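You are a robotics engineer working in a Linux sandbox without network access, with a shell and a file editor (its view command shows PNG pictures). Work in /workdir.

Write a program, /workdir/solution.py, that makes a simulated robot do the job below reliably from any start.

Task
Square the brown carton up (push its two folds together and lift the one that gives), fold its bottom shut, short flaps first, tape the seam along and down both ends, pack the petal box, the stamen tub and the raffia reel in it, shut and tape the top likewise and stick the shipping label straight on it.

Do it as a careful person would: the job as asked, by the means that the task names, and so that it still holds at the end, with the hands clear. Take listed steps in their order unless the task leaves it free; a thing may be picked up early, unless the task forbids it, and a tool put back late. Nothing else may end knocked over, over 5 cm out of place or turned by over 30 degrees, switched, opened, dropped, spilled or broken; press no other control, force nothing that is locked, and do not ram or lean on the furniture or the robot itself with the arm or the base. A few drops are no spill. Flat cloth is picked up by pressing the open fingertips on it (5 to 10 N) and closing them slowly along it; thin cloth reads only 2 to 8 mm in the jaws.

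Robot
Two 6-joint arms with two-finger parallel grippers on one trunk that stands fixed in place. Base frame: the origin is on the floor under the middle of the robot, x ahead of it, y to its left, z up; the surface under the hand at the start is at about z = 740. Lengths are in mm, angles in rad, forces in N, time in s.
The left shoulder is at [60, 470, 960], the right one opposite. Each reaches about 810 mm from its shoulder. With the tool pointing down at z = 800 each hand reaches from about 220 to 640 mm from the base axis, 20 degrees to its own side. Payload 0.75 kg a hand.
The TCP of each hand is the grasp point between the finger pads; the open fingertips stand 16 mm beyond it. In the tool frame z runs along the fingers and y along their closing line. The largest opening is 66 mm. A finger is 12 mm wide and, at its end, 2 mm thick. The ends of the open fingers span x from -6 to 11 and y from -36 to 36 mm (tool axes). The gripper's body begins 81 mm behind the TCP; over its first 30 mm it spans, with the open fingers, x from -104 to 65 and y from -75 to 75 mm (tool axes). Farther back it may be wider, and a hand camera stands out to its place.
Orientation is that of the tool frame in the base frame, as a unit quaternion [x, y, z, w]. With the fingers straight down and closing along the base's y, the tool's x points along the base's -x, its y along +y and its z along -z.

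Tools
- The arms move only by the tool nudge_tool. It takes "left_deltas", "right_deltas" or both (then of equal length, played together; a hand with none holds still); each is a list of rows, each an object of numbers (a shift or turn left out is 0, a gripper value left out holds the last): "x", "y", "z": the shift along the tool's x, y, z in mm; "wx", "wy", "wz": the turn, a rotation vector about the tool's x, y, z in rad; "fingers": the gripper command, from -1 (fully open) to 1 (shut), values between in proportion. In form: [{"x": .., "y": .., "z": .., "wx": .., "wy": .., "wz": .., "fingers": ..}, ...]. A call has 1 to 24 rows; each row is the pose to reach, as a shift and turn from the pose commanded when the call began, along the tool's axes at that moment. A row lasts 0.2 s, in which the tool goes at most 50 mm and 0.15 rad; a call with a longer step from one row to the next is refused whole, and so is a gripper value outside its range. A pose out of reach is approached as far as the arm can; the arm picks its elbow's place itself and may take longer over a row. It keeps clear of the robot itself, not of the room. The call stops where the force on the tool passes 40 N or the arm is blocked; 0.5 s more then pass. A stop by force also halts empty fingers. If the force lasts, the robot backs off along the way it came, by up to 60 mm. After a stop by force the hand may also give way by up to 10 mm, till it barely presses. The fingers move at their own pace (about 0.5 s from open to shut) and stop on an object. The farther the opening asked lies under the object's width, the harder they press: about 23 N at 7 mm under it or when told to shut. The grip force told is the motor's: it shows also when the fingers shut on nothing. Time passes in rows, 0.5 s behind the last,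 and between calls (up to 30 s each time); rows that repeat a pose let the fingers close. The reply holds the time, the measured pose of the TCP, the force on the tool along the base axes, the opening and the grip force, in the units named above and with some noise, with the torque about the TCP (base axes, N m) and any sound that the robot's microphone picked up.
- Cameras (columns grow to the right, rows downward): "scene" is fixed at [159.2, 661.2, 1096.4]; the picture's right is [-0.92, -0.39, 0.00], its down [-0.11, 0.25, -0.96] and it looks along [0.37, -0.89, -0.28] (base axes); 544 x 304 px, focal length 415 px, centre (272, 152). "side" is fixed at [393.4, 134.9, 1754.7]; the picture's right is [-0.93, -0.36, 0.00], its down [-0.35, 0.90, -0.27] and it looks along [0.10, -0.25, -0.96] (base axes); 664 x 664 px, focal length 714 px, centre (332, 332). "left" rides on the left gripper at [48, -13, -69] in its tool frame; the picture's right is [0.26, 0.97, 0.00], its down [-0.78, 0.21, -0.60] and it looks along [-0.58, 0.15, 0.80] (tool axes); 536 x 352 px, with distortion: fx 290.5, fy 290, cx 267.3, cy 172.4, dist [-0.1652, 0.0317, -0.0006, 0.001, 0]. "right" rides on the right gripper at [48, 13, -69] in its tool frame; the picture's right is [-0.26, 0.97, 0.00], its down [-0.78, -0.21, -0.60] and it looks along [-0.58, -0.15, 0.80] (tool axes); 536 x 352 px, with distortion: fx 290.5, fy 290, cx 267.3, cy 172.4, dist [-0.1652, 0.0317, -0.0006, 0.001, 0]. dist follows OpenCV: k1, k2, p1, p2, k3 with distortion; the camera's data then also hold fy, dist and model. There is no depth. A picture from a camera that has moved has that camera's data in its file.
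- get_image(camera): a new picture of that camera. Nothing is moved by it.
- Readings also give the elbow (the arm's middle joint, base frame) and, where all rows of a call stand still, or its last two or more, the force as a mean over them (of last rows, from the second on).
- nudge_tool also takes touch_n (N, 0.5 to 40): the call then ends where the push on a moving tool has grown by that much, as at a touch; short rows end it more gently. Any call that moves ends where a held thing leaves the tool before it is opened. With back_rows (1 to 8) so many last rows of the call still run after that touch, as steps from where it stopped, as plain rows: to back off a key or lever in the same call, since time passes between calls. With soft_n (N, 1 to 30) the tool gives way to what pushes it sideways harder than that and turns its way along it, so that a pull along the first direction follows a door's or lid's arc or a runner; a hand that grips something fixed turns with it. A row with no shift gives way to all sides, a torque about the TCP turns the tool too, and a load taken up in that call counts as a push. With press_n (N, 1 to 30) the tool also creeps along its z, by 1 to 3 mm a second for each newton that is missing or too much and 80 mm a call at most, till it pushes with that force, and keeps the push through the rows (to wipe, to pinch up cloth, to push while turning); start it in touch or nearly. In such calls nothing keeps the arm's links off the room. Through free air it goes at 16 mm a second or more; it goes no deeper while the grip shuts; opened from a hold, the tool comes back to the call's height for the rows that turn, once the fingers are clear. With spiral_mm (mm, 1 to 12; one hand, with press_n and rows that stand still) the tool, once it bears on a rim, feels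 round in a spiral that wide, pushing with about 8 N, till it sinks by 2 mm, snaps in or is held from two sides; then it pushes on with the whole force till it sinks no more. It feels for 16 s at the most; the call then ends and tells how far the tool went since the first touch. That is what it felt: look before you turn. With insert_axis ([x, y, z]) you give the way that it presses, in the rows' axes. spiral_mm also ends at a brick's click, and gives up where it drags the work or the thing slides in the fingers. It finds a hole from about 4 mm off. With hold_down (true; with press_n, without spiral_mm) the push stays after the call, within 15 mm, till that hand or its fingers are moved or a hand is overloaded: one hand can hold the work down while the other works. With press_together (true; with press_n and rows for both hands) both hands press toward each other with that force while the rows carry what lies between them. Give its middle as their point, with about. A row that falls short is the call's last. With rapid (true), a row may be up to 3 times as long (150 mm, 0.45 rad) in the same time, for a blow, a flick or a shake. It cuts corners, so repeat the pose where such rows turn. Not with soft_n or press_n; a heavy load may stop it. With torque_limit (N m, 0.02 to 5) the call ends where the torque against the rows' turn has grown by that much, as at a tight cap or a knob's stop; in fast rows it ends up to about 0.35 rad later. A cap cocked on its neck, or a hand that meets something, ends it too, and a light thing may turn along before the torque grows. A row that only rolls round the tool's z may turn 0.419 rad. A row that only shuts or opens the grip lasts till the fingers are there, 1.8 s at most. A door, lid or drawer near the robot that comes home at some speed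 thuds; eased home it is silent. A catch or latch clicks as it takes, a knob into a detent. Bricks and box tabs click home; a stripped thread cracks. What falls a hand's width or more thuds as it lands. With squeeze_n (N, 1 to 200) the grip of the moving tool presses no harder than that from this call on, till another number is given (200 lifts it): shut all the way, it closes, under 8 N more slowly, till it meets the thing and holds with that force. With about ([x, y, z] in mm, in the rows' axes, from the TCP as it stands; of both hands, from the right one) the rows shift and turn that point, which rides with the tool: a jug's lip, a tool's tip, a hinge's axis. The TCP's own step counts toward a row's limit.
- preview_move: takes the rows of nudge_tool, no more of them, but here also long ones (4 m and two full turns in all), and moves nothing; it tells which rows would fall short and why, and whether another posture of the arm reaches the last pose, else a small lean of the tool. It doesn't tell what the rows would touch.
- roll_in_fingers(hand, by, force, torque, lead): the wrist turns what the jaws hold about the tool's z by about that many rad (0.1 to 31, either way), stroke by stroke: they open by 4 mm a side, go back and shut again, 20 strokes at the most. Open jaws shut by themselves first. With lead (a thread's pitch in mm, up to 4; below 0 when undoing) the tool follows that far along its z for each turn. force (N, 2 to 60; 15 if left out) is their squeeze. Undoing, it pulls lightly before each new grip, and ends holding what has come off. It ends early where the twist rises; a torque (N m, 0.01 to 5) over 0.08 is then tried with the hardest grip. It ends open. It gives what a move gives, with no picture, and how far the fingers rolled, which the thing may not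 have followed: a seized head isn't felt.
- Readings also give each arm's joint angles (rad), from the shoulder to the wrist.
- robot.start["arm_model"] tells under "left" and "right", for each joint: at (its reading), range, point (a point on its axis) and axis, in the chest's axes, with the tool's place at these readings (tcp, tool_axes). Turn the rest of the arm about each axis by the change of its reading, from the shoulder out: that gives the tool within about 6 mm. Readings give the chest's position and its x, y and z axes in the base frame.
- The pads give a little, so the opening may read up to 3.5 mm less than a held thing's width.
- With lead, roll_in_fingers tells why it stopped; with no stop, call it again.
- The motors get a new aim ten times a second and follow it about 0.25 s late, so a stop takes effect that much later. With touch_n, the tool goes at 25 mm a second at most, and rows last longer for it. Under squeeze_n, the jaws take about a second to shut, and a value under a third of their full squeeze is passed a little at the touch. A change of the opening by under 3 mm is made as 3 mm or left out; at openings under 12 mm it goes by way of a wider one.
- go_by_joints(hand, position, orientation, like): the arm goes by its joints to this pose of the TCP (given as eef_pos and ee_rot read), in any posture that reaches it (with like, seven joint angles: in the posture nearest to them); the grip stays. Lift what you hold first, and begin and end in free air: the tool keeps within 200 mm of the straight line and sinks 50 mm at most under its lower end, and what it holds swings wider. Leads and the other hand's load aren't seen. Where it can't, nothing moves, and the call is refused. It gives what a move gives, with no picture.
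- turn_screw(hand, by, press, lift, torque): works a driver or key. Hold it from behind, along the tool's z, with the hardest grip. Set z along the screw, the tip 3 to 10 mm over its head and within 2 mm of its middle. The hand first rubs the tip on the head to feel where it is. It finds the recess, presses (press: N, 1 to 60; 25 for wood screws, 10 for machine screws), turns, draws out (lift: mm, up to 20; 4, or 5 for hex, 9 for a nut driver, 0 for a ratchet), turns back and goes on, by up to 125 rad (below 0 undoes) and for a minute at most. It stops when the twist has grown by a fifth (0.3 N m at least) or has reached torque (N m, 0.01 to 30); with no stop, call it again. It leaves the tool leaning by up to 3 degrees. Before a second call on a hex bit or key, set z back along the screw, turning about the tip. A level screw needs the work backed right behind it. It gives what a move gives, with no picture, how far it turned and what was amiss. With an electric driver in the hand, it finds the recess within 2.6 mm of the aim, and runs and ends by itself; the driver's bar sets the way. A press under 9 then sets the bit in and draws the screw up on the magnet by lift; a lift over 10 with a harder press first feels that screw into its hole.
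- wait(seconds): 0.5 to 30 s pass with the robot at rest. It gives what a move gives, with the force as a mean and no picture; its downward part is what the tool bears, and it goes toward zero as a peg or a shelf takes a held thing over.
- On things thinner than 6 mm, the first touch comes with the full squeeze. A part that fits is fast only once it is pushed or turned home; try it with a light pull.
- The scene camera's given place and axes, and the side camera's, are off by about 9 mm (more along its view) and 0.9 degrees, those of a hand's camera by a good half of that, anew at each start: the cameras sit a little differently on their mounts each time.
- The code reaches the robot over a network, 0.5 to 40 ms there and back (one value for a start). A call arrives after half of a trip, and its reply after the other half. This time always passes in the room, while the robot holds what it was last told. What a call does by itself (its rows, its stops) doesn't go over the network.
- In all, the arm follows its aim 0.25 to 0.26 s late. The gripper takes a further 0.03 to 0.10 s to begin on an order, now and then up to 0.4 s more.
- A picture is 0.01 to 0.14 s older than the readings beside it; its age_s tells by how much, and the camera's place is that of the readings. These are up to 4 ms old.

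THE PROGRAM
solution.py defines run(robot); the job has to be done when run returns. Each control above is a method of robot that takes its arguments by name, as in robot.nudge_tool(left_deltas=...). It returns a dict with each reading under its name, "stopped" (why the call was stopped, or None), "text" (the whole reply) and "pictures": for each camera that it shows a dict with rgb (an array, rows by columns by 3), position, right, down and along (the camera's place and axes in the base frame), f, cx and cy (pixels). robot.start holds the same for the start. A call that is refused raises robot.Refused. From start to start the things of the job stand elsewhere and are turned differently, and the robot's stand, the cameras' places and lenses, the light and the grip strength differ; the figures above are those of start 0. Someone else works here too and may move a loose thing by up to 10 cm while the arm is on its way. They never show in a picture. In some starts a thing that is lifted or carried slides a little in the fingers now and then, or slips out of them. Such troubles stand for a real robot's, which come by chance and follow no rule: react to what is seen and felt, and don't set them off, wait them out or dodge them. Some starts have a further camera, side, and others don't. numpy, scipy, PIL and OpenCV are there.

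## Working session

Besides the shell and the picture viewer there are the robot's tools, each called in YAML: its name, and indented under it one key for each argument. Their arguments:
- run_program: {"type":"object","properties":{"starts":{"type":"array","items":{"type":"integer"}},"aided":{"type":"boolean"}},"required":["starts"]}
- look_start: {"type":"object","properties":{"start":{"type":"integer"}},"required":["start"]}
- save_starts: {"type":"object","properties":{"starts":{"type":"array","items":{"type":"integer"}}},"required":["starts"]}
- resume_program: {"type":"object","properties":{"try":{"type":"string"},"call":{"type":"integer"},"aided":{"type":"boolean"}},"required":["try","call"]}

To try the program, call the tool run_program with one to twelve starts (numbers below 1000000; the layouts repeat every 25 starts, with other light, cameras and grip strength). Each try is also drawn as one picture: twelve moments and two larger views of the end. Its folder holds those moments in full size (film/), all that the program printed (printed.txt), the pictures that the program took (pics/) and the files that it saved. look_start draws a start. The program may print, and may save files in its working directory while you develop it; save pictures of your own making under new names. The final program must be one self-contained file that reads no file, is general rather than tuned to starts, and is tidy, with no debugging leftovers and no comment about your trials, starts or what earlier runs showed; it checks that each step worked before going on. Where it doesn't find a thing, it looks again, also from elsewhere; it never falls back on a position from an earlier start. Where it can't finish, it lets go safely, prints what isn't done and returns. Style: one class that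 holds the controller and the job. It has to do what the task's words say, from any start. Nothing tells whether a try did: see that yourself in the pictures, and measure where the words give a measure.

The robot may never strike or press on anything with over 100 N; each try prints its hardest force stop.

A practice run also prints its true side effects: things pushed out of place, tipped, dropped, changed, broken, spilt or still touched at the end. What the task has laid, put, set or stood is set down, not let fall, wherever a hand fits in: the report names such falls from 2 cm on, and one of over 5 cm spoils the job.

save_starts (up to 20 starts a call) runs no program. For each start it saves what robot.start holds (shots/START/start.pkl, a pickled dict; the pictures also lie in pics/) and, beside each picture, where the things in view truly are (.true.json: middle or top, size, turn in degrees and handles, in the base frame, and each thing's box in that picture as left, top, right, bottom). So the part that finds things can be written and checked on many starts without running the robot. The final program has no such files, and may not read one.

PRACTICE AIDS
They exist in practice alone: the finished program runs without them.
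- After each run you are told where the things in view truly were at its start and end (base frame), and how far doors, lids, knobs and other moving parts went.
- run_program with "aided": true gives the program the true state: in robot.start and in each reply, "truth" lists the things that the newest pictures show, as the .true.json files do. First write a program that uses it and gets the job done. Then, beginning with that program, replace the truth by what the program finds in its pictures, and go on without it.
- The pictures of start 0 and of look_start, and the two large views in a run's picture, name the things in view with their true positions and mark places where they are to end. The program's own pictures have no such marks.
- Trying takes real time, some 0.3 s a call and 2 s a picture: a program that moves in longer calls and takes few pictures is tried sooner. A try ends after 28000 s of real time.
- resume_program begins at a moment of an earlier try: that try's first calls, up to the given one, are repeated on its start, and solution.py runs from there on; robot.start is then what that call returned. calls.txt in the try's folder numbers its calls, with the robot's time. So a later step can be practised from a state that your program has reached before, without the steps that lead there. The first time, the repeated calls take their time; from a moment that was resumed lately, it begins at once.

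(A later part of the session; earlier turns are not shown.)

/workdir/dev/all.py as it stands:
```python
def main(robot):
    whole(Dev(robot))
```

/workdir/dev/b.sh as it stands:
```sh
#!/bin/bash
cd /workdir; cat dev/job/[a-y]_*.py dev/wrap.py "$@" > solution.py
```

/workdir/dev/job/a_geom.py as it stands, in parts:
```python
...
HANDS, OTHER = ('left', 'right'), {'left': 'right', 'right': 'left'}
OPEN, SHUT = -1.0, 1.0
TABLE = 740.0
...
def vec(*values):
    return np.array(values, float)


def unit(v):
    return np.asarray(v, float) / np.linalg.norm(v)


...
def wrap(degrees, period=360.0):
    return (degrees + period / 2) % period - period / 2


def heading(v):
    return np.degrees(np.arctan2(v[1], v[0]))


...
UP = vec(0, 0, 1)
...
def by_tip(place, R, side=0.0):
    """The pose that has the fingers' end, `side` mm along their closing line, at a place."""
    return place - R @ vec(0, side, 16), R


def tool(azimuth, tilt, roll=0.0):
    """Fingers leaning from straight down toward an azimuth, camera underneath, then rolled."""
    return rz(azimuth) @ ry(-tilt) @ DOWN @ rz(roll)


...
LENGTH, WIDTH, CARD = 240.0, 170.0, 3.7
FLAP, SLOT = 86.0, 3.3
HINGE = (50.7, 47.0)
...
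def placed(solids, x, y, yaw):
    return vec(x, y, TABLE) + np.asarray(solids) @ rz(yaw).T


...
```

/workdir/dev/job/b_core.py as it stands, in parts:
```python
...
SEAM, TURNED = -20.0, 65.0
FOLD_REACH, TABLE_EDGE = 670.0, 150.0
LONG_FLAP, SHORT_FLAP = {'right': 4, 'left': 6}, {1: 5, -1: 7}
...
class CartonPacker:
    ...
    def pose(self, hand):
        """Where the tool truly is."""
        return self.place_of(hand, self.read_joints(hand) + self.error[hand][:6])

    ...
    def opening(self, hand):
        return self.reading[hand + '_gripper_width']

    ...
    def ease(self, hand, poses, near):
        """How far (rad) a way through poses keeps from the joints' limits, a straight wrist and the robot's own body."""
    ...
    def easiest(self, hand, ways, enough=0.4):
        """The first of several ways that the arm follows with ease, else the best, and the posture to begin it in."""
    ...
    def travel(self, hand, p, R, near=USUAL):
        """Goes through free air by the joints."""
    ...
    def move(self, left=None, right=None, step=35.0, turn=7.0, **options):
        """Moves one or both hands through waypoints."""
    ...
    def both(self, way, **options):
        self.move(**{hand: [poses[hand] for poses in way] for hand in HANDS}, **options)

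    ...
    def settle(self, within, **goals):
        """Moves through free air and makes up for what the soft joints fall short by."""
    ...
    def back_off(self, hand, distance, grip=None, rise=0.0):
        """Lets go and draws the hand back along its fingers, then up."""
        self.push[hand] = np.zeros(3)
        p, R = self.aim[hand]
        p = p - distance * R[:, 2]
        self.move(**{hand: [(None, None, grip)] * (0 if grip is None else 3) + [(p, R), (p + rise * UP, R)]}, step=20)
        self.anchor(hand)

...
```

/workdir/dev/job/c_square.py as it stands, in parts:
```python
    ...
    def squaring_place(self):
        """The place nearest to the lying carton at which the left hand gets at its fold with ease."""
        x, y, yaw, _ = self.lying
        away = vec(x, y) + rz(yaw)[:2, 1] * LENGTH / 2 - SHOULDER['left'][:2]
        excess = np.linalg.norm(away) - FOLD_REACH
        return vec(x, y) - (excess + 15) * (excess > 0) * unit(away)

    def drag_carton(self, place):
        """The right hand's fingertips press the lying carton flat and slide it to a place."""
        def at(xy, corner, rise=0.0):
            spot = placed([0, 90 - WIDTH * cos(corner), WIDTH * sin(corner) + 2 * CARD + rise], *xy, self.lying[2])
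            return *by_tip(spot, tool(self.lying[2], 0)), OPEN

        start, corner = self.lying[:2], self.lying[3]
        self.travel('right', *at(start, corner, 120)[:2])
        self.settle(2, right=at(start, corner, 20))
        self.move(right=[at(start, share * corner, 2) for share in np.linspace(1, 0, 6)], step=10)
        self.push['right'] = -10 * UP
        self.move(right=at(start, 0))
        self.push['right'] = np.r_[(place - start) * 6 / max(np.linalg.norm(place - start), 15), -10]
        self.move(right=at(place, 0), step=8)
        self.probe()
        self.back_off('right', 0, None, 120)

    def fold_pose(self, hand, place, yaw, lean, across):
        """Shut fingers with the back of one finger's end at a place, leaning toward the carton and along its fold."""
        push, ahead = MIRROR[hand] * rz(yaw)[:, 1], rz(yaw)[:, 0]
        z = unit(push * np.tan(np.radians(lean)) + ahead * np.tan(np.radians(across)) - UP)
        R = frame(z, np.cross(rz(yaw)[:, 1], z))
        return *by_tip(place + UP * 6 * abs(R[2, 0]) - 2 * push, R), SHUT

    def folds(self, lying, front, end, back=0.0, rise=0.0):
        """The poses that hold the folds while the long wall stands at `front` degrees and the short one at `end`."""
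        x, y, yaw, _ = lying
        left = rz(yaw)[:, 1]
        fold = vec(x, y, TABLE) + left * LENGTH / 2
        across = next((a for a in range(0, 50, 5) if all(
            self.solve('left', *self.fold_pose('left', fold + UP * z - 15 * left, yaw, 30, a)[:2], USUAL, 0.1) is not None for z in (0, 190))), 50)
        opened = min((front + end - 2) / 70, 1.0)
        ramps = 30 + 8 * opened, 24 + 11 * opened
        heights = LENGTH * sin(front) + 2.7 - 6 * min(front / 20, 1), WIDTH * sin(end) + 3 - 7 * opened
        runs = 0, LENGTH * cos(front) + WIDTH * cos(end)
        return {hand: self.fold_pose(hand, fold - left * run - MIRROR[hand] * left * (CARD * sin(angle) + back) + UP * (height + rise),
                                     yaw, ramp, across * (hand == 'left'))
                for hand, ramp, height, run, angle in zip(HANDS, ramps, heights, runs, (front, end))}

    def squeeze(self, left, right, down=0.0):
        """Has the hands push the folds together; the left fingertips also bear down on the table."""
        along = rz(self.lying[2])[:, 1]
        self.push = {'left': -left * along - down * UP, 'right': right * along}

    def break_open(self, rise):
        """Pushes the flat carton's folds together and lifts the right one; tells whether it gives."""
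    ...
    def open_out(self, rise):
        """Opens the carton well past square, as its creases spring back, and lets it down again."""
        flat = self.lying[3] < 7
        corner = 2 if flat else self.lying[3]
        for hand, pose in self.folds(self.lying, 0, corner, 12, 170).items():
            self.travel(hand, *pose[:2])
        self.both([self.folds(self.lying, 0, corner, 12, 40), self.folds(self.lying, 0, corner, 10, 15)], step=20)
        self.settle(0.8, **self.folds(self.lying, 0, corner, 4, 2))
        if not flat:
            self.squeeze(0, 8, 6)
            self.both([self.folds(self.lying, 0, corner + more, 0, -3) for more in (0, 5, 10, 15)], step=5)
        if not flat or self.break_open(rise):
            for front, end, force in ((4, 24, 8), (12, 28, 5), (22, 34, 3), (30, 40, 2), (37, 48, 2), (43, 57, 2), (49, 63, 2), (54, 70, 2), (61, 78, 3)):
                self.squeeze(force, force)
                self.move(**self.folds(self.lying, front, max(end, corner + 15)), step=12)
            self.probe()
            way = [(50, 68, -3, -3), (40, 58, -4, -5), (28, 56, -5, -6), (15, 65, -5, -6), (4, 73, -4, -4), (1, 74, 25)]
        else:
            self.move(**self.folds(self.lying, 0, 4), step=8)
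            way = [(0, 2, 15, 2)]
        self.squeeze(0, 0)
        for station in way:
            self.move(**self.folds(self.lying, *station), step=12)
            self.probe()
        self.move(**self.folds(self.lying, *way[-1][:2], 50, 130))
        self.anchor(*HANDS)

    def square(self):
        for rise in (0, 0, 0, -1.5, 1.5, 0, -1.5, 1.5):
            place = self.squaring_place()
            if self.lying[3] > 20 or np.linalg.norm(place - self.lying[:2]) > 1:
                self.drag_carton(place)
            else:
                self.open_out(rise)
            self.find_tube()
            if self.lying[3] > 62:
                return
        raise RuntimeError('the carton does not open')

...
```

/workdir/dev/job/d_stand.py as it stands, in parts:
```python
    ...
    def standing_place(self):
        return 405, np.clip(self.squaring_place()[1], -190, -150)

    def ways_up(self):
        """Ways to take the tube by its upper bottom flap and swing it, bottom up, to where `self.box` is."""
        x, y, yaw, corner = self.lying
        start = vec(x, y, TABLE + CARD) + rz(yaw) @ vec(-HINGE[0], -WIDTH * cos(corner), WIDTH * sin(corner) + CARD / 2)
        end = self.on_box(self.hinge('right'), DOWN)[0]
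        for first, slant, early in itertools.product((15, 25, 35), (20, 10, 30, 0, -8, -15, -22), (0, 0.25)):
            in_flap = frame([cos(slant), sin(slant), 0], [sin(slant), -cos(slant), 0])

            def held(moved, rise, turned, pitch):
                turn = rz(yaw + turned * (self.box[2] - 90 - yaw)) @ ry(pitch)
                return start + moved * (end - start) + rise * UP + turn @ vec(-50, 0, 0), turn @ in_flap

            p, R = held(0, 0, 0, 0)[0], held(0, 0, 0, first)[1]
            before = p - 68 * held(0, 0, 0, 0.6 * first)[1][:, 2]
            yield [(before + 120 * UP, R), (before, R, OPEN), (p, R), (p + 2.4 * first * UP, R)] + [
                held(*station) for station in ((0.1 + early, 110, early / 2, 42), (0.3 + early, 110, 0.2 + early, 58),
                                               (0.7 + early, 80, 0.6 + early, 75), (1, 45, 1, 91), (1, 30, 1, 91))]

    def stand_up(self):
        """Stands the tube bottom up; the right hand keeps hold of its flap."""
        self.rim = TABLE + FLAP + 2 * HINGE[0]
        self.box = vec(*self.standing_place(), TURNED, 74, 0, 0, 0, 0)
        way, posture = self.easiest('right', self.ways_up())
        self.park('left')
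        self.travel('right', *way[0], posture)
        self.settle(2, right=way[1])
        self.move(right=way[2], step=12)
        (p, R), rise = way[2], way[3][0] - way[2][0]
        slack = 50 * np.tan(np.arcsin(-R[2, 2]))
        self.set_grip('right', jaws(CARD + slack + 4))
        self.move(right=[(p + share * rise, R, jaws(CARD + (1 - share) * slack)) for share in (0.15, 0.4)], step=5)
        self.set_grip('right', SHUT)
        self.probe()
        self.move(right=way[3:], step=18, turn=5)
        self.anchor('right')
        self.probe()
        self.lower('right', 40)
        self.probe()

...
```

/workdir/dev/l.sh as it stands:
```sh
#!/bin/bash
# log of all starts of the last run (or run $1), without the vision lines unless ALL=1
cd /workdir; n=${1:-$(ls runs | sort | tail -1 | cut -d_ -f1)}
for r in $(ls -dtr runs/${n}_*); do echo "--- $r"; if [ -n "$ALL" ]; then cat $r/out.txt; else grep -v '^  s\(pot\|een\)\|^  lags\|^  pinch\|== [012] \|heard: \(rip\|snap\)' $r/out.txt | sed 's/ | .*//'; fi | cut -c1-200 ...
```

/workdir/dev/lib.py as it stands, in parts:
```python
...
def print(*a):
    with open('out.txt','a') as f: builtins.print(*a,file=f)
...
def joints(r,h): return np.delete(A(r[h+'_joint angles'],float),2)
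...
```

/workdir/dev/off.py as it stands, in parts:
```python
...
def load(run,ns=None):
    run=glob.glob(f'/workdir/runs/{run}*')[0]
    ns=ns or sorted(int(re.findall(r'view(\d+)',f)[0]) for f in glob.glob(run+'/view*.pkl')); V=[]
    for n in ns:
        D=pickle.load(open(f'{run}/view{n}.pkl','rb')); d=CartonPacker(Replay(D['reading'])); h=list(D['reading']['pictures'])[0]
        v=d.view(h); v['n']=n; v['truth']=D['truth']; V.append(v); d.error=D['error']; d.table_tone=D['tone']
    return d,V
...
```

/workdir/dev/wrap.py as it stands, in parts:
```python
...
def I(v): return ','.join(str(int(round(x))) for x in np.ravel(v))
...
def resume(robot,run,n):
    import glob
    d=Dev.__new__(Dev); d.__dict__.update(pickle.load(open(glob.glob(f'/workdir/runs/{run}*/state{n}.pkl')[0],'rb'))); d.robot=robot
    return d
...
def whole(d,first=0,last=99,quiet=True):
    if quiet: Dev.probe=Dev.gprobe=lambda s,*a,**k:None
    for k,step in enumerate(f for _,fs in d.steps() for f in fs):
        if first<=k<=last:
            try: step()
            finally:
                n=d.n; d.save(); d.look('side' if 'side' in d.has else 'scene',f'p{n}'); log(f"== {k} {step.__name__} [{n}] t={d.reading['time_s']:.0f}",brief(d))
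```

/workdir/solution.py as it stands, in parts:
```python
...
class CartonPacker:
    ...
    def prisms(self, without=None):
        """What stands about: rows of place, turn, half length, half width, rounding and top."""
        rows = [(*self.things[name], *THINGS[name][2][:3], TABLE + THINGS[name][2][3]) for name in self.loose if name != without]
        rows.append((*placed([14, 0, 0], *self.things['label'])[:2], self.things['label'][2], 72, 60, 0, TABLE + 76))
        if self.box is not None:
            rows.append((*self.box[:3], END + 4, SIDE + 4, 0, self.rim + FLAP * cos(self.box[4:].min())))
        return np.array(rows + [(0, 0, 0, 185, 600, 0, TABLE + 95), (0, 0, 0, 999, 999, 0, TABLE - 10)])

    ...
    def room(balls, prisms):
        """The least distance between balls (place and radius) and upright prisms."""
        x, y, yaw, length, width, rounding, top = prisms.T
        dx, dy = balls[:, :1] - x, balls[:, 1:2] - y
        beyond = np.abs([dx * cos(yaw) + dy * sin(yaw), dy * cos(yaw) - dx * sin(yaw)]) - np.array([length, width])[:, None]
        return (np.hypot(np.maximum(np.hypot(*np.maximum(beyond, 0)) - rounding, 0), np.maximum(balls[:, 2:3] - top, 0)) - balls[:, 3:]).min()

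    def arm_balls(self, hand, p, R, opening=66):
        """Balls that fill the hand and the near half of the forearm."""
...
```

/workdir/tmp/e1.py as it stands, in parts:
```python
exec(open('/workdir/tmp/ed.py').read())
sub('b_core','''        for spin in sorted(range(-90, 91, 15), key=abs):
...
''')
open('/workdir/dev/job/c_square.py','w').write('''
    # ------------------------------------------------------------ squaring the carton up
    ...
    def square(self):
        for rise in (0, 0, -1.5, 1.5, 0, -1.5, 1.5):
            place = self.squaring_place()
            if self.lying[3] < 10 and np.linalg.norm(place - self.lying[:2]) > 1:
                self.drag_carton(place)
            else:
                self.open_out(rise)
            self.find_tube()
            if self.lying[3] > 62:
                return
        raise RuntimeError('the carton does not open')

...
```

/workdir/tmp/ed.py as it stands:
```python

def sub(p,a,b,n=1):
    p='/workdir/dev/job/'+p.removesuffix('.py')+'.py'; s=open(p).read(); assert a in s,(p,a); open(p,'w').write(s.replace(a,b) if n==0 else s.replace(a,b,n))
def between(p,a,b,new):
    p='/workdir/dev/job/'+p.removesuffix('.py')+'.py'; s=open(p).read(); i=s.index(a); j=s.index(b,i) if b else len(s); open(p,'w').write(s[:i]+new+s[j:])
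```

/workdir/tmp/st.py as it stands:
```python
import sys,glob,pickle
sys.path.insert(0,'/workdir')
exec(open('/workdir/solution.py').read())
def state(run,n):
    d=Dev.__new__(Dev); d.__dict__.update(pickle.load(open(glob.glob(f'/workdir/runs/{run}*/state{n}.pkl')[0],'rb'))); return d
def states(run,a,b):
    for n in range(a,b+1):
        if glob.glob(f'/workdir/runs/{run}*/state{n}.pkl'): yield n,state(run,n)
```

resume_program:
  try: "112_start1"
  call: 123
  aided: true

```text
start 1: the program ran to its end; ended at 377 s after 193 calls; force stops 0; side effects: none; picture: runs/115_start1/film.png
truly, at the start (base frame, mm): brown carton middle [392.0, -128.0, 742.0], turned -73.0 degrees; petal box middle [318.0, 168.0, 760.0], turned 165.0 degrees; brown carton inside top [349.0, -141.0, 828.0], turned -73.0 degrees; stamen tub middle [459.0, 186.0, 769.0], turned -103.0 degrees; raffia reel middle [439.0, 83.0, 765.0], turned -80.0 degrees; shipping label middle [582.0, 106.0, 815.0], turned -65.0 degrees; brown carton left bottom flap middle [295.0, -121.0, 749.0], turned to 0.0 degrees (shut 90.0, open 0.0); brown carton front bottom flap middle [302.0, -156.0, 742.0], turned to 0.0 degrees (shut 90.0, open 0.0); brown carton left wall middle [381.0, -94.0, 749.0], turned to 2.0 degrees (shut 90.0, open 0.0); brown carton back bottom flap middle [352.0, -318.0, 752.0], turned to 0.0 degrees (shut 90.0, open 0.0); brown carton back wall middle [442.0, -290.0, 752.0], turned to 178.0 degrees (shut 90.0, open 0.0); brown carton left top flap middle [467.0, -68.0, 749.0], turned to 0.0 degrees (shut 90.0, open 0.0); brown carton front top flap middle [481.0, -100.0, 742.0], turned to 0.0 degrees (shut 90.0, open 0.0); brown carton back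 top flap middle [531.0, -263.0, 752.0], turned to 0.0 degrees (shut 90.0, open 0.0)
truly, at the end (base frame, mm): brown carton middle [401.0, -29.0, 742.0], turned -77.0 degrees; petal box middle [307.0, 244.0, 760.0], turned 166.0 degrees; brown carton inside top [357.0, -39.0, 828.0], turned -77.0 degrees; stamen tub middle [459.0, 186.0, 769.0], turned -103.0 degrees; raffia reel middle [437.0, 126.0, 765.0], turned -81.0 degrees; shipping label middle [582.0, 106.0, 815.0], turned -65.0 degrees; brown carton left bottom flap middle [305.0, -14.0, 758.0], turned to 0.1 degrees (shut 90.0, open 0.0); brown carton left wall middle [393.0, 6.0, 759.0], turned to 8.7 degrees (shut 90.0, open 0.0); brown carton front bottom flap middle [309.0, -50.0, 742.0], turned to 0.2 degrees (shut 90.0, open 0.0); brown carton left top flap middle [480.0, 27.0, 759.0], turned to -1.0 degrees (shut 90.0, open 0.0); brown carton back bottom flap middle [347.0, -214.0, 772.0], turned to -0.2 degrees (shut 90.0, open 0.0); brown carton back wall middle [439.0, -193.0, 771.0], turned to 171.3 degrees (shut 90.0, open 0.0); brown carton front top flap middle [492.0, -8.0, 742.0], turned to 0.8 degrees (shut 90.0, open 0.0); label feeder middle [605.0, 117.0, 777.0], turned -65.0 degrees; brown carton back top flap middle [530.0, -171.0, 771.0], turned to -0.0 degrees (shut 90.0, open 0.0)
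truly, parts that move: brown carton left bottom flap turns from 90 (shut) to 0 (open) degrees: 0 at the start, 0 to 0.1 on the way, 0.1 at the end; brown carton front bottom flap turns from 90 (shut) to 0 (open) degrees: 0 at the start, 0 to 0.3 on the way, 0.2 at the end; brown carton left wall turns from 90 (shut) to 0 (open) degrees: 2 at the start, 2 to 135 on the way, 8.7 at the end; brown carton back bottom flap turns from 90 (shut) to 0 (open) degrees: 0 at the start, -0.2 to 0 on the way, -0.2 at the end; brown carton back wall turns from 90 (shut) to 0 (open) degrees: 178 at the start, 45 to 178 on the way, 171.3 at the end; brown carton left top flap turns from 90 (shut) to 0 (open) degrees: 0 at the start, -1.5 to 0 on the way, -1 at the end; brown carton front top flap turns from 90 (shut) to 0 (open) degrees: 0 at the start, 0 to 2 on the way, 0.8 at the end; brown carton back top flap turns from 90 (shut) to 0 (open) degrees: 0 at the start, 0 to 0 on the way, -0 at the end
```

```bash
cd /workdir; ALL=1 bash dev/l.sh
```

```text
--- runs/115_start1
  seen card [ 391.1 -120.7   17.1    9.3] [0.3 0.4 0.1 0.3] 190 29
  seen card [379.  -71.7  15.1   8.3] [0.4 0.4 0.1 0.3] 174 36
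  seen card [398.  -56.3  14.8  46.9] [0.5 0.7 0.2 0.5] 81 120
  seen card [383.5 -54.4  12.4   9.8] [0.3 0.5 0.2 0.3] 154 51
  seen card [385.2 -40.8  13.2  43.4] [0.9 0.6 0.2 0.4] 78 90
  seen card [390.8 -41.4  13.4   9.1] [0.3 0.4 0.2 0.3] 175 34
  seen card [394.7 -33.1  14.2  47.1] [0.8 0.6 0.2 0.4] 87 85
  seen card [397.7 -26.7  12.5   9.3] [0.3 0.5 0.2 0.3] 183 32
== 3 square [315] t=376 w 9 B 0 -0 0 0 T 1 -0 -1 ? (401,-29,742 -77 0) | reel 437,126,765 -81 | tub 459,186,769 -103 | box 307,244,760 166 | label 582,106,815 -65
TRACE RuntimeError('the carton does not open') 
   main: d=resume(robot,'112_start1',123); d.lying=vec(391.7,-122.1,17.2,51.5); whole(d,3,6) 
   whole: try: step() 
   square: raise RuntimeError('the carton does not open')
```

```bash
cd /workdir; cat > tmp/e2.py <<'E'
exec(open('/workdir/tmp/ed.py').read())
between('c_square','''    def drag_carton(''','''    def fold_pose(''','''    def drag_carton(self, place):
        """The right hand's fingertips press on the flat carton and slide it to a place."""
        def at(xy, rise):
            return *by_tip(placed([0, -40, 2 * CARD + rise], *xy, self.lying[2]), tool(self.lying[2], 0)), OPEN

        start = self.lying[:2]
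        self.travel('right', *at(start, 120)[:2])
        self.settle(2, right=at(start, 25))
        self.push['right'] = -10 * UP
        self.move(right=at(start, 0), step=6)
        self.push['right'] = np.r_[6 * unit(place - start), -10]
        self.move(right=at(place, 0), step=8)
        self.back_off('right', 0, None, 120)

''')
between('c_square','''        flat = self.lying[3] < 7''','''                self.squeeze(force, force)''','''        for hand, pose in self.folds(self.lying, 0, 2, 12, 170).items():
            self.travel(hand, *pose[:2])
        self.both([self.folds(self.lying, 0, 2, 12, 40), self.folds(self.lying, 0, 2, 10, 15)], step=20)
        self.settle(0.8, **self.folds(self.lying, 0, 2, 4, 2))
        if self.break_open(rise):
            for front, end, force in ((4, 24, 8), (12, 28, 5), (22, 34, 3), (30, 40, 2), (37, 48, 2), (43, 57, 2), (49, 63, 2), (54, 70, 2), (61, 78, 3)):
''')
sub('c_square','front, max(end, corner + 15))','front, end)')
sub('c_square','if self.lying[3] > 20 or np','if np')
sub('c_square','self.lying[3] > 62','self.lying[3] > 40')
sub('c_square','for rise in (0, 0, 0, -1.5, 1.5, 0, -1.5, 1.5):','for rise in (0, 0, -1.5, 1.5, 0, -1.5, 1.5):')
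sub('d_stand','''self.easiest('right', self.ways_up())''','''self.easiest('right', (way for way in self.ways_up() if self.room(self.arm_balls('right', *way[1][:2]), PLATFORM) > 8))''')
sub('d_stand','itertools.product((15, 25, 35),','itertools.product((15, 25, 35, 45),')
sub('c_goods','''np.array(rows + [(0, 0, 0, 185, 600, 0, TABLE + 95), (0, 0, 0, 999, 999, 0, TABLE - 10)])''','''np.array([*rows, *PLATFORM, (0, 0, 0, 999, 999, 0, TABLE - 10)])''')
sub('b_core','FOLD_REACH,','PLATFORM = np.array([(0, 0, 0, 185, 600, 0, TABLE + 95)])\nFOLD_REACH,')
E
python3 tmp/e2.py; cat > tmp/q2.py <<'E'
exec(open('/workdir/dev/off.py').read())
L=pickle.load(open('/workdir/tmp/layouts.pkl','rb'))
d,V=load('101'); d.error={h:np.zeros(15) for h in HANDS}
for k in range(25):
    T=L[k]; xc,yc=T['brown carton']['centre'][:2]; d.lying=vec(xc,yc,wrap(T['brown carton']['yaw']+90),2); d.lying[:2]=d.squaring_place(); o=f'{k:2d} {I(d.lying[:3]):14s}'
    for c in (67,50):
        d.lying[3]=c; d.rim = TABLE + FLAP + 2 * HINGE[0]; d.box = vec(*d.standing_place(), TURNED, 74, 0, 0, 0, 0)
        try:
            way,q=d.easiest('right', (way for way in d.ways_up() if d.room(d.arm_balls('right', *way[1][:2]), PLATFORM) > 8))
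            R=way[2][1]; o+=' | e%.2f pitch %d slant %d room %d q5 %.1f'%(d.ease('right',way,q),np.degrees(np.arcsin(-R[2,2])),heading(R[:,2])-d.lying[2],d.room(d.arm_balls('right', *way[1][:2]), PLATFORM),q[4])
        except RuntimeError: o+=' | none'
    print(o)
E
python3 tmp/q2.py
```

```text
 0 467,-140,-12   | e0.62 pitch 14 slant 20 room 21 q5 1.2 | e0.47 pitch 23 slant 21 room 19 q5 1.0
 1 392,-128,17    | e0.45 pitch 35 slant 0 room 64 q5 1.0 | e0.40 pitch 45 slant 0 room 59 q5 0.9
 2 422,-196,0     | e0.47 pitch 14 slant 0 room 23 q5 1.4 | e0.43 pitch 24 slant -8 room 20 q5 1.4
 3 504,-131,0     | e0.59 pitch 14 slant 10 room 44 q5 1.0 | e0.45 pitch 14 slant 10 room 30 q5 0.9
 4 465,-170,3     | e0.51 pitch 14 slant 0 room 24 q5 1.2 | e0.44 pitch 35 slant 0 room 49 q5 0.9
 5 405,-224,27    | e0.35 pitch 21 slant 32 room 64 q5 -1.3 | e0.35 pitch 12 slant 30 room 58 q5 -1.5
 6 480,-173,15    | e0.40 pitch 14 slant -8 room 41 q5 1.0 | e0.40 pitch 34 slant -9 room 66 q5 0.7
 7 458,-187,1     | e0.49 pitch 14 slant 0 room 23 q5 1.3 | e0.42 pitch 24 slant -8 room 21 q5 1.2
 8 395,-196,-1    | e0.49 pitch 14 slant 0 room 23 q5 1.5 | e0.43 pitch 24 slant -8 room 19 q5 1.5
 9 433,-36,-14    | e0.42 pitch 41 slant 27 room 76 q5 1.1 | e0.54 pitch 21 slant 32 room 15 q5 1.1
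10 485,-115,0     | e0.41 pitch 14 slant 20 room 34 q5 0.8 | e0.48 pitch 14 slant 10 room 13 q5 1.0
11 516,-50,4      | e0.60 pitch 14 slant 10 room 59 q5 0.9 | e0.51 pitch 14 slant 10 room 50 q5 0.9
12 476,-81,11     | e0.45 pitch 14 slant 10 room 40 q5 0.8 | e0.41 pitch 14 slant 10 room 32 q5 0.8
13 484,-89,4      | e0.61 pitch 14 slant 10 room 35 q5 1.0 | e0.50 pitch 14 slant 10 room 20 q5 0.9
14 447,-156,2     | e0.41 pitch 14 slant 10 room 22 q5 1.1 | e0.44 pitch 25 slant 0 room 22 q5 1.1
15 451,-147,-15   | e0.66 pitch 14 slant 20 room 21 q5 1.3 | e0.50 pitch 23 slant 21 room 19 q5 1.2
16 403,-209,30    | e0.35 pitch 12 slant 30 room 60 q5 -1.4 | e0.35 pitch 12 slant 30 room 62 q5 -1.4
17 492,-130,-6    | e0.53 pitch 14 slant 20 room 32 q5 1.0 | e0.40 pitch 14 slant 20 room 11 q5 1.0
18 388,-218,0     | e0.43 pitch 14 slant -8 room 22 q5 1.6 | e0.43 pitch 44 slant -11 room 39 q5 1.4
19 385,-165,0     | e0.42 pitch 14 slant 10 room 22 q5 1.4 | e0.43 pitch 25 slant 0 room 20 q5 1.4
20 471,-176,11    | e0.40 pitch 14 slant -8 room 31 q5 1.1 | e0.40 pitch 34 slant -9 room 55 q5 0.9
21 452,-134,25    | e0.35 pitch 14 slant -8 room 38 q5 0.8 | e0.34 pitch 34 slant -9 room 67 q5 0.5
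22 435,-15,0      | e0.43 pitch 14 slant 20 room 21 q5 1.1 | e0.56 pitch 23 slant 21 room 19 q5 0.9
23 485,-141,-4    | e0.47 pitch 14 slant 20 room 30 q5 0.9 | e0.48 pitch 24 slant 11 room 25 q5 1.0
24 435,-107,8     | e0.46 pitch 14 slant 10 room 22 q5 1.0 | e0.48 pitch 25 slant 0 room 22 q5 1.0
```

```bash
cd /workdir; cat > dev/a2.py <<'E'
def main(robot):
    d=resume(robot,'112_start1',123); d.lying=vec(391.7,-122.1,17.2,51.5); whole(d,4,6)
E
bash dev/b.sh dev/a2.py
```

```text
(no output)
```

resume_program:
  try: "112_start1"
  call: 123
  aided: true

```text
start 1: the program ran to its end; ended at 161 s after 23 calls; force stops 0; side effects: carton back bottom is still touched; picture: runs/116_start1/film.png
truly, at the start (base frame, mm): brown carton middle [392.0, -128.0, 742.0], turned -73.0 degrees; petal box middle [318.0, 168.0, 760.0], turned 165.0 degrees; brown carton inside top [349.0, -141.0, 828.0], turned -73.0 degrees; stamen tub middle [459.0, 186.0, 769.0], turned -103.0 degrees; raffia reel middle [439.0, 83.0, 765.0], turned -80.0 degrees; shipping label middle [582.0, 106.0, 815.0], turned -65.0 degrees; brown carton left bottom flap middle [295.0, -121.0, 749.0], turned to 0.0 degrees (shut 90.0, open 0.0); brown carton front bottom flap middle [302.0, -156.0, 742.0], turned to 0.0 degrees (shut 90.0, open 0.0); brown carton left wall middle [381.0, -94.0, 749.0], turned to 2.0 degrees (shut 90.0, open 0.0); brown carton back bottom flap middle [352.0, -318.0, 752.0], turned to 0.0 degrees (shut 90.0, open 0.0); brown carton back wall middle [442.0, -290.0, 752.0], turned to 178.0 degrees (shut 90.0, open 0.0); brown carton left top flap middle [467.0, -68.0, 749.0], turned to 0.0 degrees (shut 90.0, open 0.0); brown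 carton front top flap middle [481.0, -100.0, 742.0], turned to 0.0 degrees (shut 90.0, open 0.0); brown carton back top flap middle [531.0, -263.0, 752.0], turned to 0.0 degrees (shut 90.0, open 0.0)
truly, at the end (base frame, mm): brown carton middle [366.0, -80.0, 879.0], turned -116.0 degrees; petal box middle [318.0, 168.0, 760.0], turned 165.0 degrees; brown carton inside top [445.0, -117.0, 922.0], turned -116.0 degrees; stamen tub middle [459.0, 186.0, 769.0], turned -103.0 degrees; raffia reel middle [439.0, 83.0, 765.0], turned -80.0 degrees; shipping label middle [582.0, 106.0, 815.0], turned -65.0 degrees; brown carton back bottom flap middle [493.0, -218.0, 968.0], turned to -18.6 degrees (shut 90.0, open 0.0); brown carton back wall middle [479.0, -211.0, 876.0], turned to 114.2 degrees (shut 90.0, open 0.0); brown carton right bottom flap middle [370.0, -255.0, 967.0], turned to -0.0 degrees (shut 90.0, open 0.0); brown carton right wall middle [369.0, -255.0, 878.0], turned to 65.8 degrees (shut 90.0, open 0.0); brown carton left bottom flap middle [477.0, -37.0, 967.0], turned to 0.0 degrees (shut 90.0, open 0.0); brown carton front bottom flap middle [367.0, -80.0, 972.0], turned to 0.1 degrees (shut 90.0, open 0.0); brown carton back top flap middle [478.0, -211.0, 783.0], turned to -0.3 degrees (shut 90.0, open 0.0); brown carton left wall middle [476.0, -36.0, 878.0], turned to 65.8 degrees (shut 90.0, open 0.0); brown carton right top flap middle [369.0, -253.0, 788.0], turned to 1.3 degrees (shut 90.0, open 0.0); brown carton left top flap middle [476.0, -35.0, 788.0], turned to -1.5 degrees (shut 90.0, open 0.0)
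truly, parts that move: brown carton left bottom flap turns from 90 (shut) to 0 (open) degrees: 0 at the start, 0 to 0 on the way, 0 at the end; brown carton front bottom flap turns from 90 (shut) to 0 (open) degrees: 0 at the start, 0 to 0.1 on the way, 0.1 at the end; brown carton left wall turns from 90 (shut) to 0 (open) degrees: 2 at the start, 2 to 65.8 on the way, 65.8 at the end; brown carton back bottom flap turns from 90 (shut) to 0 (open) degrees: 0 at the start, -31 to 0 on the way, -18.6 at the end; brown carton back wall turns from 90 (shut) to 0 (open) degrees: 178 at the start, 114.2 to 178 on the way, 114.2 at the end; brown carton left top flap turns from 90 (shut) to 0 (open) degrees: 0 at the start, -1.5 to 0 on the way, -1.5 at the end; brown carton front top flap turns from 90 (shut) to 0 (open) degrees: 0 at the start, 0 to 6.7 on the way, 1.5 at the end; brown carton back top flap turns from 90 (shut) to 0 (open) degrees: 0 at the start, -0.3 to 0 on the way, -0.3 at the end
```

```bash
cd /workdir; ALL=1 bash dev/l.sh
```

```text
--- runs/116_start1
  lags [0.7 1.1 0.9 0.8 4.6]
== 4 stand_up [137] t=152 w 45 B 0 -1 0 -0 T 4 0 -2 1 (419,-49,876 -116 90) | reel 439,83,765 -80 | tub 459,186,769 -103 | box 318,168,760 165 | label 582,106,815 -65
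  seen card [ 461.9 -129.6   62.6   56.4   14.8    1.6   -1.1   -9.4] [0.9 0.8 0.2 0.7 0.9 0.7 2.4 0.9] 121 95
  pinch [-21.4   3.2  78.4] [15.3 -1.8  1.2]
== 5 prepare_bottom [145] t=160 w 66 B 0 -19 0 -0 T 2 -0 -2 1 (366,-80,879 -116 91) | reel 439,83,765 -80 | tub 459,186,769 -103 | box 318,168,760 165 | label 582,106,815 -65
TRACE RuntimeError("a place is out of the left arm's reach") 
   whole: try: step() 
   prepare_bottom: self.crease(1, -66, tool(230, 58)) 
   crease: self.press_short_flap('left', end, 102, lambda angle: (across, R)) 
   press_short_flap: self.travel(hand, p + (self.rim + 170 - p[2]) * UP, R)
```

```bash
cd /workdir; bash dev/b.sh dev/all.py
```

```text
(no output)
```

run_program:
  starts: [2,3,4]
  aided: true

```text
start 2: the program ran to its end; ended at 232 s after 219 calls; force stops 0; side effects: carton back bottom is still touched; picture: runs/117_start2/film.png
truly, at the start (base frame, mm): brown carton middle [435.0, -215.0, 742.0], turned -90.0 degrees; petal box middle [303.0, 22.0, 760.0], turned 111.0 degrees; brown carton inside top [390.0, -215.0, 828.0], turned -90.0 degrees; stamen tub middle [425.0, 115.0, 769.0], turned -90.0 degrees; raffia reel middle [425.0, 15.0, 765.0], turned -90.0 degrees; shipping label middle [549.0, 55.0, 815.0], turned -90.0 degrees; brown carton left bottom flap middle [345.0, -180.0, 749.0], turned to 0.0 degrees (shut 90.0, open 0.0); brown carton front bottom flap middle [341.0, -215.0, 742.0], turned to 0.0 degrees (shut 90.0, open 0.0); brown carton left wall middle [435.0, -180.0, 749.0], turned to 2.0 degrees (shut 90.0, open 0.0); brown carton back bottom flap middle [341.0, -385.0, 752.0], turned to 0.0 degrees (shut 90.0, open 0.0); brown carton back wall middle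 [435.0, -385.0, 752.0], turned to 178.0 degrees (shut 90.0, open 0.0); brown carton left top flap middle [525.0, -180.0, 749.0], turned to 0.0 degrees (shut 90.0, open 0.0); brown carton front top flap middle [529.0, -215.0, 742.0], turned to 0.0 degrees (shut 90.0, open 0.0); brown carton back top flap middle [529.0, -385.0, 752.0], turned to 0.0 degrees (shut 90.0, open 0.0); label feeder middle [575.0, 55.0, 777.0], turned -90.0 degrees
truly, at the end (base frame, mm): brown carton middle [342.0, -130.0, 879.0], turned -115.0 degrees; petal box middle [366.0, 211.0, 760.0], turned 121.0 degrees; brown carton inside top [421.0, -167.0, 922.0], turned -115.0 degrees; stamen tub middle [425.0, 118.0, 769.0], turned -91.0 degrees; raffia reel middle [342.0, 113.0, 765.0], turned -50.0 degrees; shipping label middle [549.0, 55.0, 815.0], turned -90.0 degrees; brown carton back bottom flap middle [477.0, -245.0, 970.0], turned to -3.8 degrees (shut 90.0, open 0.0); brown carton back wall middle [473.0, -244.0, 877.0], turned to 106.1 degrees (shut 90.0, open 0.0); brown carton right bottom flap middle [356.0, -297.0, 968.0], turned to -0.0 degrees (shut 90.0, open 0.0); brown carton right wall middle [355.0, -297.0, 878.0], turned to 73.9 degrees (shut 90.0, open 0.0); brown carton left bottom flap middle [461.0, -77.0, 967.0], turned to 0.0 degrees (shut 90.0, open 0.0); brown carton front bottom flap middle [343.0, -131.0, 973.0], turned to 0.2 degrees (shut 90.0, open 0.0); brown carton back top flap middle [472.0, -243.0, 783.0], turned to 0.1 degrees (shut 90.0, open 0.0); brown carton left wall middle [460.0, -77.0, 877.0], turned to 73.9 degrees (shut 90.0, open 0.0); brown carton right top flap middle [354.0, -297.0, 788.0], turned to -0.0 degrees (shut 90.0, open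 0.0); brown carton left top flap middle [459.0, -77.0, 788.0], turned to 0.0 degrees (shut 90.0, open 0.0)
truly, parts that move: brown carton left bottom flap turns from 90 (shut) to 0 (open) degrees: 0 at the start, 0 to 0 on the way, 0 at the end; brown carton front bottom flap turns from 90 (shut) to 0 (open) degrees: 0 at the start, 0 to 0.2 on the way, 0.2 at the end; brown carton left wall turns from 90 (shut) to 0 (open) degrees: 2 at the start, 2 to 135 on the way, 73.9 at the end; brown carton back bottom flap turns from 90 (shut) to 0 (open) degrees: 0 at the start, -7.5 to 0 on the way, -3.8 at the end; brown carton back wall turns from 90 (shut) to 0 (open) degrees: 178 at the start, 45 to 178 on the way, 106.1 at the end; brown carton left top flap turns from 90 (shut) to 0 (open) degrees: 0 at the start, 0 to 0 on the way, 0 at the end; brown carton front top flap turns from 90 (shut) to 0 (open) degrees: 0 at the start, 0 to 2.2 on the way, 1.1 at the end; brown carton back top flap turns from 90 (shut) to 0 (open) degrees: 0 at the start, 0 to 0.1 on the way, 0.1 at the end

start 3: the program ran to its end; ended at 238 s after 212 calls; force stops 1, the hardest at 40 N; side effects: carton back bottom is still touched; picture: runs/117_start3/film.png
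truly, at the start (base frame, mm): brown carton middle [535.0, -165.0, 742.0], turned -90.0 degrees; petal box middle [419.0, 85.0, 760.0], turned -38.0 degrees; brown carton inside top [490.0, -165.0, 828.0], turned -90.0 degrees; stamen tub middle [525.0, 165.0, 769.0], turned -90.0 degrees; raffia reel middle [525.0, 65.0, 765.0], turned -90.0 degrees; shipping label middle [649.0, 105.0, 815.0], turned -90.0 degrees; brown carton back bottom flap middle [441.0, -335.0, 752.0], turned to 0.0 degrees (shut 90.0, open 0.0); brown carton front bottom flap middle [441.0, -165.0, 742.0], turned to 0.0 degrees (shut 90.0, open 0.0); brown carton left bottom flap middle [445.0, -130.0, 749.0], turned to 0.0 degrees (shut 90.0, open 0.0); brown carton right bottom flap middle [445.0, -370.0, 745.0], turned to -0.0 degrees (shut 90.0, open 0.0); brown carton back wall middle [535.0, -335.0, 752.0], turned to 178.0 degrees (shut 90.0, open 0.0); brown carton left wall middle [535.0, -130.0, 749.0], turned to 2.0 degrees (shut 90.0, open 0.0); brown carton back top flap middle [629.0, -335.0, 752.0], turned to 0.0 degrees (shut 90.0, open 0.0); brown carton front top flap middle [629.0, -165.0, 742.0], turned to 0.0 degrees (shut 90.0, open 0.0); brown carton left top flap middle [625.0, -130.0, 749.0], turned to 0.0 degrees (shut 90.0, open 0.0); red tape gun middle [560.0, -570.0, 769.0], turned 0.0 degrees
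truly, at the end (base frame, mm): brown carton middle [320.0, -139.0, 876.0], turned -114.0 degrees; petal box middle [414.0, 91.0, 760.0], turned -34.0 degrees; brown carton inside top [399.0, -174.0, 922.0], turned -114.0 degrees; stamen tub middle [525.0, 175.0, 769.0], turned -89.0 degrees; raffia reel middle [444.0, 170.0, 765.0], turned -27.0 degrees; shipping label middle [649.0, 105.0, 815.0], turned -90.0 degrees; brown carton back bottom flap middle [477.0, -207.0, 972.0], turned to 2.7 degrees (shut 90.0, open 0.0); brown carton back wall middle [480.0, -208.0, 878.0], turned to 89.1 degrees (shut 90.0, open 0.0); brown carton left bottom flap middle [435.0, -96.0, 947.0], turned to 57.9 degrees (shut 90.0, open 0.0); brown carton right bottom flap middle [349.0, -284.0, 967.0], turned to -0.0 degrees (shut 90.0, open 0.0); brown carton front bottom flap middle [319.0, -139.0, 970.0], turned to 0.0 degrees (shut 90.0, open 0.0); brown carton left wall middle [450.0, -62.0, 877.0], turned to 90.9 degrees (shut 90.0, open 0.0); brown carton right wall middle [350.0, -284.0, 877.0], turned to 90.9 degrees (shut 90.0, open 0.0); brown carton back top flap middle [481.0, -208.0, 784.0], turned to -0.9 degrees (shut 90.0, open 0.0); brown carton left top flap middle [451.0, -62.0, 787.0], turned to 0.0 degrees (shut 90.0, open 0.0); brown carton right top flap middle [351.0, -284.0, 787.0], turned to -0.0 degrees (shut 90.0, open 0.0)
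truly, parts that move: brown carton back bottom flap turns from 90 (shut) to 0 (open) degrees: 0 at the start, -8.3 to 3.1 on the way, 2.7 at the end; brown carton front bottom flap turns from 90 (shut) to 0 (open) degrees: 0 at the start, 0 to 0 on the way, 0 at the end; brown carton left bottom flap turns from 90 (shut) to 0 (open) degrees: 0 at the start, 0 to 102.3 on the way, 57.9 at the end; brown carton right bottom flap turns from 90 (shut) to 0 (open) degrees: -0 at the start, -0 to -0 on the way, -0 at the end; brown carton back wall turns from 90 (shut) to 0 (open) degrees: 178 at the start, 45 to 178 on the way, 89.1 at the end; brown carton left wall turns from 90 (shut) to 0 (open) degrees: 2 at the start, 2 to 135 on the way, 90.9 at the end; brown carton back top flap turns from 90 (shut) to 0 (open) degrees: 0 at the start, -1.1 to 0.2 on the way, -0.9 at the end; brown carton front top flap turns from 90 (shut) to 0 (open) degrees: 0 at the start, 0 to 1.8 on the way, 1.6 at the end

start 4: the program ran to its end; ended at 291 s after 259 calls; force stops 0; side effects: carton front bottom is still touched; picture: runs/117_start4/film.png
truly, at the start (base frame, mm): brown carton middle [481.0, -191.0, 742.0], turned -87.0 degrees; petal box middle [329.0, 209.0, 760.0], turned -116.0 degrees; brown carton inside top [436.0, -193.0, 828.0], turned -87.0 degrees; stamen tub middle [429.0, 209.0, 769.0], turned -80.0 degrees; raffia reel middle [428.0, 103.0, 765.0], turned -81.0 degrees; shipping label middle [535.0, 132.0, 815.0], turned -56.0 degrees; brown carton left bottom flap middle [389.0, -160.0, 749.0], turned to 0.0 degrees (shut 90.0, open 0.0); brown carton front bottom flap middle [387.0, -195.0, 742.0], turned to 0.0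 degrees (shut 90.0, open 0.0); brown carton left wall middle [479.0, -156.0, 749.0], turned to 2.0 degrees (shut 90.0, open 0.0); brown carton back bottom flap middle [395.0, -365.0, 752.0], turned to 0.0 degrees (shut 90.0, open 0.0); brown carton left top flap middle [569.0, -151.0, 749.0], turned to 0.0 degrees (shut 90.0, open 0.0); brown carton front top flap middle [575.0, -186.0, 742.0], turned to 0.0 degrees (shut 90.0, open 0.0); brown carton back wall middle [489.0, -361.0, 752.0], turned to 178.0 degrees (shut 90.0, open 0.0); label feeder middle [557.0, 146.0, 777.0], turned -56.0 degrees; brown carton back top flap middle [583.0, -356.0, 752.0], turned to 0.0 degrees (shut 90.0, open 0.0)
truly, at the end (base frame, mm): brown carton middle [501.0, -56.0, 879.0], turned 160.0 degrees; petal box middle [329.0, 209.0, 760.0], turned -116.0 degrees; brown carton inside top [471.0, -138.0, 923.0], turned 160.0 degrees; stamen tub middle [429.0, 209.0, 769.0], turned -80.0 degrees; raffia reel middle [412.0, 131.0, 765.0], turned -61.0 degrees; shipping label middle [535.0, 132.0, 815.0], turned -56.0 degrees; brown carton front bottom flap middle [500.0, -57.0, 973.0], turned to 1.5 degrees (shut 90.0, open 0.0); brown carton right bottom flap middle [386.0, -107.0, 950.0], turned to 53.1 degrees (shut 90.0, open 0.0); brown carton back bottom flap middle [436.0, -217.0, 972.0], turned to 1.0 degrees (shut 90.0, open 0.0); brown carton right wall middle [355.0, -95.0, 877.0], turned to 88.2 degrees (shut 90.0, open 0.0); brown carton left bottom flap middle [551.0, -166.0, 954.0], turned to 50.4 degrees (shut 90.0, open 0.0); brown carton back wall middle [437.0, -217.0, 878.0], turned to 91.8 degrees (shut 90.0, open 0.0); brown carton front top flap middle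 [502.0, -57.0, 785.0], turned to 1.1 degrees (shut 90.0, open 0.0); brown carton right top flap middle [356.0, -95.0, 787.0], turned to -0.0 degrees (shut 90.0, open 0.0); brown carton left wall middle [583.0, -179.0, 880.0], turned to 88.2 degrees (shut 90.0, open 0.0); brown carton back top flap middle [438.0, -218.0, 784.0], turned to 0.0 degrees (shut 90.0, open 0.0)
truly, parts that move: brown carton left bottom flap turns from 90 (shut) to 0 (open) degrees: 0 at the start, 0 to 100.8 on the way, 50.4 at the end; brown carton front bottom flap turns from 90 (shut) to 0 (open) degrees: 0 at the start, -2.5 to 1.5 on the way, 1.5 at the end; brown carton left wall turns from 90 (shut) to 0 (open) degrees: 2 at the start, 2 to 135 on the way, 88.2 at the end; brown carton back bottom flap turns from 90 (shut) to 0 (open) degrees: 0 at the start, -8.3 to 3.7 on the way, 1 at the end; brown carton left top flap turns from 90 (shut) to 0 (open) degrees: 0 at the start, 0 to 0 on the way, 0 at the end; brown carton front top flap turns from 90 (shut) to 0 (open) degrees: 0 at the start, 0 to 2.5 on the way, 1.1 at the end; brown carton back wall turns from 90 (shut) to 0 (open) degrees: 178 at the start, 45 to 178 on the way, 91.8 at the end; brown carton back top flap turns from 90 (shut) to 0 (open) degrees: 0 at the start, -0.1 to 2.6 on the way, 0 at the end
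```

```bash
cd /workdir; bash dev/l.sh
```

```text
--- runs/117_start2
calibrated [ 436.8 -218.7   -0.7    2. ] 1860 58
 pick left raffia reel [427.2  12.4  -0. ] 1 -31.25419910291437 15
 pick left petal box [306.1  19.1 -69.6] 1 -69.61500119237408 15
[413.5 413.3 413.1 412.6 412.6 412.6 412.  410.7 410.6 408.4 406.8 404.1]
== 3 square [192] t=200 w 70 B 0 0 0 -0 T 0 0 0 ? (433,-186,742 -90 0)
== 4 stand_up [210] t=225 w 74 B 0 -1 0 -0 T 1 0 0 -0 (340,-130,877 -115 90)
== 5 prepare_bottom [218] t=232 w 74 B 0 -4 0 -0 T 1 0 0 -0 (342,-130,879 -115 91)
TRACE RuntimeError("a place is out of the left arm's reach") 
   whole: try: step() 
   prepare_bottom: self.crease(1, -66, tool(230, 58)) 
   crease: self.press_short_flap('left', end, 102, lambda angle: (across, R)) 
   press_short_flap: self.travel(hand, p + (self.rim + 170 - p[2]) * UP, R)
--- runs/117_start3
calibrated [ 527.5 -167.3   -0.6    2. ] 2028 111
  TEXT 77 ['stopped (left hand): the force on the tool passed its limit at 40 N (the readings are from after the stop); the commanded pose is now the measured one']
 pick left raffia reel [516.8  63.2   7.5] 0.86 -41.68281521428063 15
[411.2 411.2 409.2 409.2 409.2 409.2 408.8 407.5 406.7 405.5 403.5 401. ]
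== 3 square [166] t=180 w 70 B 0 0 0 -0 T ? 0 0 -0 (517,-127,742 -89 0)
== 4 stand_up [185] t=205 w 74 B 0 -1 0 -0 T ? 0 0 -0 (351,-96,877 -115 90)
== 5 prepare_bottom [211] t=238 w 91 B 0 3 58 -0 T ? -1 0 -0 (320,-139,876 -114 90)
TRACE RuntimeError('the carton is not to be found') 
   main: whole(Dev(robot)) 
   whole: try: step() 
   prepare_bottom: self.find_box('left') 
   find_box: raise RuntimeError('the carton is not to be found')
--- runs/117_start4
calibrated [ 474.3 -193.2    2.4    2. ] 2073 80
 pick left raffia reel [423.   99.1  -0. ] 1 14.380097423573098 15
[411.2 410.9 410.  409.3 408.7 409.4 408.9 408.1 406.9 405.6 403.9 402.1]
== 3 square [172] t=177 w 69 B 0 0 0 -0 T ? 0 0 -0 (473,-168,742 -84 0)
== 4 stand_up [190] t=202 w 74 B 0 -1 0 -0 T ? 0 0 -0 (351,-112,877 -116 89)
== 5 prepare_bottom [231] t=251 w 87 B -0 1 51 -0 T ? 0 0 -0 (500,-60,876 160 88)
== 6 fold_shut [258] t=291 w 88 B 2 1 50 53 T 1 0 ? -0 (501,-56,879 160 90)
TRACE RuntimeError("a place is out of the right arm's reach") 
   whole: try: step() 
   fold_shut: self.hold_far_flap() 
   hold_far_flap: self.press_short_flap('right', 1, 96, stance) 
   press_short_flap: self.travel(hand, p + (self.rim + 170 - p[2]) * UP, R)
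```

```bash
cd /workdir; sed -n 70,80p runs/117_start3/calls.txt; grep -n -B3 -A3 'TEXT 77' runs/117_start3/out.txt | cut -c1-250; tail -9 runs/117_start3/out.txt | cut -c1-200; cat > tmp/q1.py <<'E'
exec(open('/workdir/tmp/st.py').read())
for n,d in states(sys.argv[1],int(sys.argv[2]),int(sys.argv[3])):
    print(n,*[f'| {h[0]} p={I(d.pose(h)[0])} e={I(d.pose(h)[0]-d.aim[h][0])} F={I(d.force(h))} w={d.opening(h):.0f} q={np.round(d.joints[h],2).tolist()}' for h in (sys.argv[4:] or HANDS)])
E
python3 tmp/q1.py 117_start3 68 80 left
```

```text
70 72.4 s go_by_joints
71 73.4 s wait
72 73.4 s get_image
73 75.0 s go_by_joints
74 76.1 s wait
75 76.1 s get_image
76 78.6 s go_by_joints
77 79.6 s wait
78 79.6 s get_image
79 82.6 s go_by_joints
80 82.6 s get_image
2-== 0 calibrate [55] t=56 w  B ? 0 ? -0 T ? ? ? ? (535,-165,742 -90 0) | reel 525,65,765 -90 | tub 525,165,769 -90 | box 419,85,760 -38 | label 649,105,815 -90 | gun 560,-570,769 0
3-  spot tape gun [ 586. -560.    0.] 0.58
4-  seen gun [ 587.8 -562.3   -0.6] [0.5 0.4 0.2] 174 81
5:  TEXT 77 ['stopped (left hand): the force on the tool passed its limit at 40 N (the readings are from after the stop); the commanded pose is now the measured one']
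6-  spot label [642. 100.   0.] 0.8
7-  seen white [642.  102.8  -0.2] [0.5 0.4 0.6] 89 34
8-  spot raffia reel [514.  64.   0.] 0.76
  seen card [ 408.6 -153.9   65.1   73.7   -2.     0.     0.3   -0.1] [0.4 0.4 0.2 0.3 0.6 0.3 5.5 0.7] 135 105
  pinch [ 2.8  3.4 48.8] [ -0.8 -10.9  -0.1]
  seen card [ 394.7 -177.3   66.5   89.4    3.6   45.9    0.3   -0.1] [ 0.7  0.5  0.4  0.4  0.9 11.1 12.  12. ] 66 114
== 5 prepare_bottom [211] t=238 w 91 B 0 3 58 -0 T ? -1 0 -0 (320,-139,876 -114 90) | reel 444,170,765 -27 | tub 525,175,769 -89 | box 414,91,760 -34 | label 649,105,815 -90
TRACE RuntimeError('the carton is not to be found') 
   main: whole(Dev(robot)) 
   whole: try: step() 
   prepare_bottom: self.find_box('left') 
   find_box: raise RuntimeError('the carton is not to be found')
69 | l p=401,58,1094 e=-1,0,4 F=-1,3,-1 w=66 q=[1.05, 0.73, 0.42, -0.49, 1.91, -1.49]
70 | l p=406,244,1093 e=1,0,0 F=8,-6,4 w=66 q=[0.58, 0.33, 1.03, 0.0, 1.97, -0.26]
72 | l p=406,244,1093 e=0,0,0 F=9,-7,3 w=66 q=[0.58, 0.33, 1.03, 0.0, 1.97, -0.26]
73 | l p=525,228,1092 e=-1,0,2 F=-8,7,-4 w=66 q=[0.65, 0.62, 0.63, -0.48, 1.83, -1.44]
75 | l p=526,228,1093 e=0,0,3 F=-5,4,-1 w=66 q=[0.65, 0.62, 0.63, -0.48, 1.83, -1.44]
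76 | l p=515,115,1074 e=-1,0,0 F=-6,4,-3 w=66 q=[0.5, 0.86, 0.26, 0.5, 1.81, 0.92]
78 | l p=516,115,1048 e=0,0,-26 F=11,-6,2 w=66 q=[0.5, 0.86, 0.26, 0.5, 1.81, 0.92]
79 | l p=301,329,1113 e=1,-1,3 F=5,-3,4 w=66 q=[0.53, -0.27, 1.71, 0.0, 1.71, 0.53]
80 | l p=301,329,1113 e=1,-1,3 F=5,-3,4 w=66 q=[0.53, -0.27, 1.71, 0.0, 1.71, 0.53]
```

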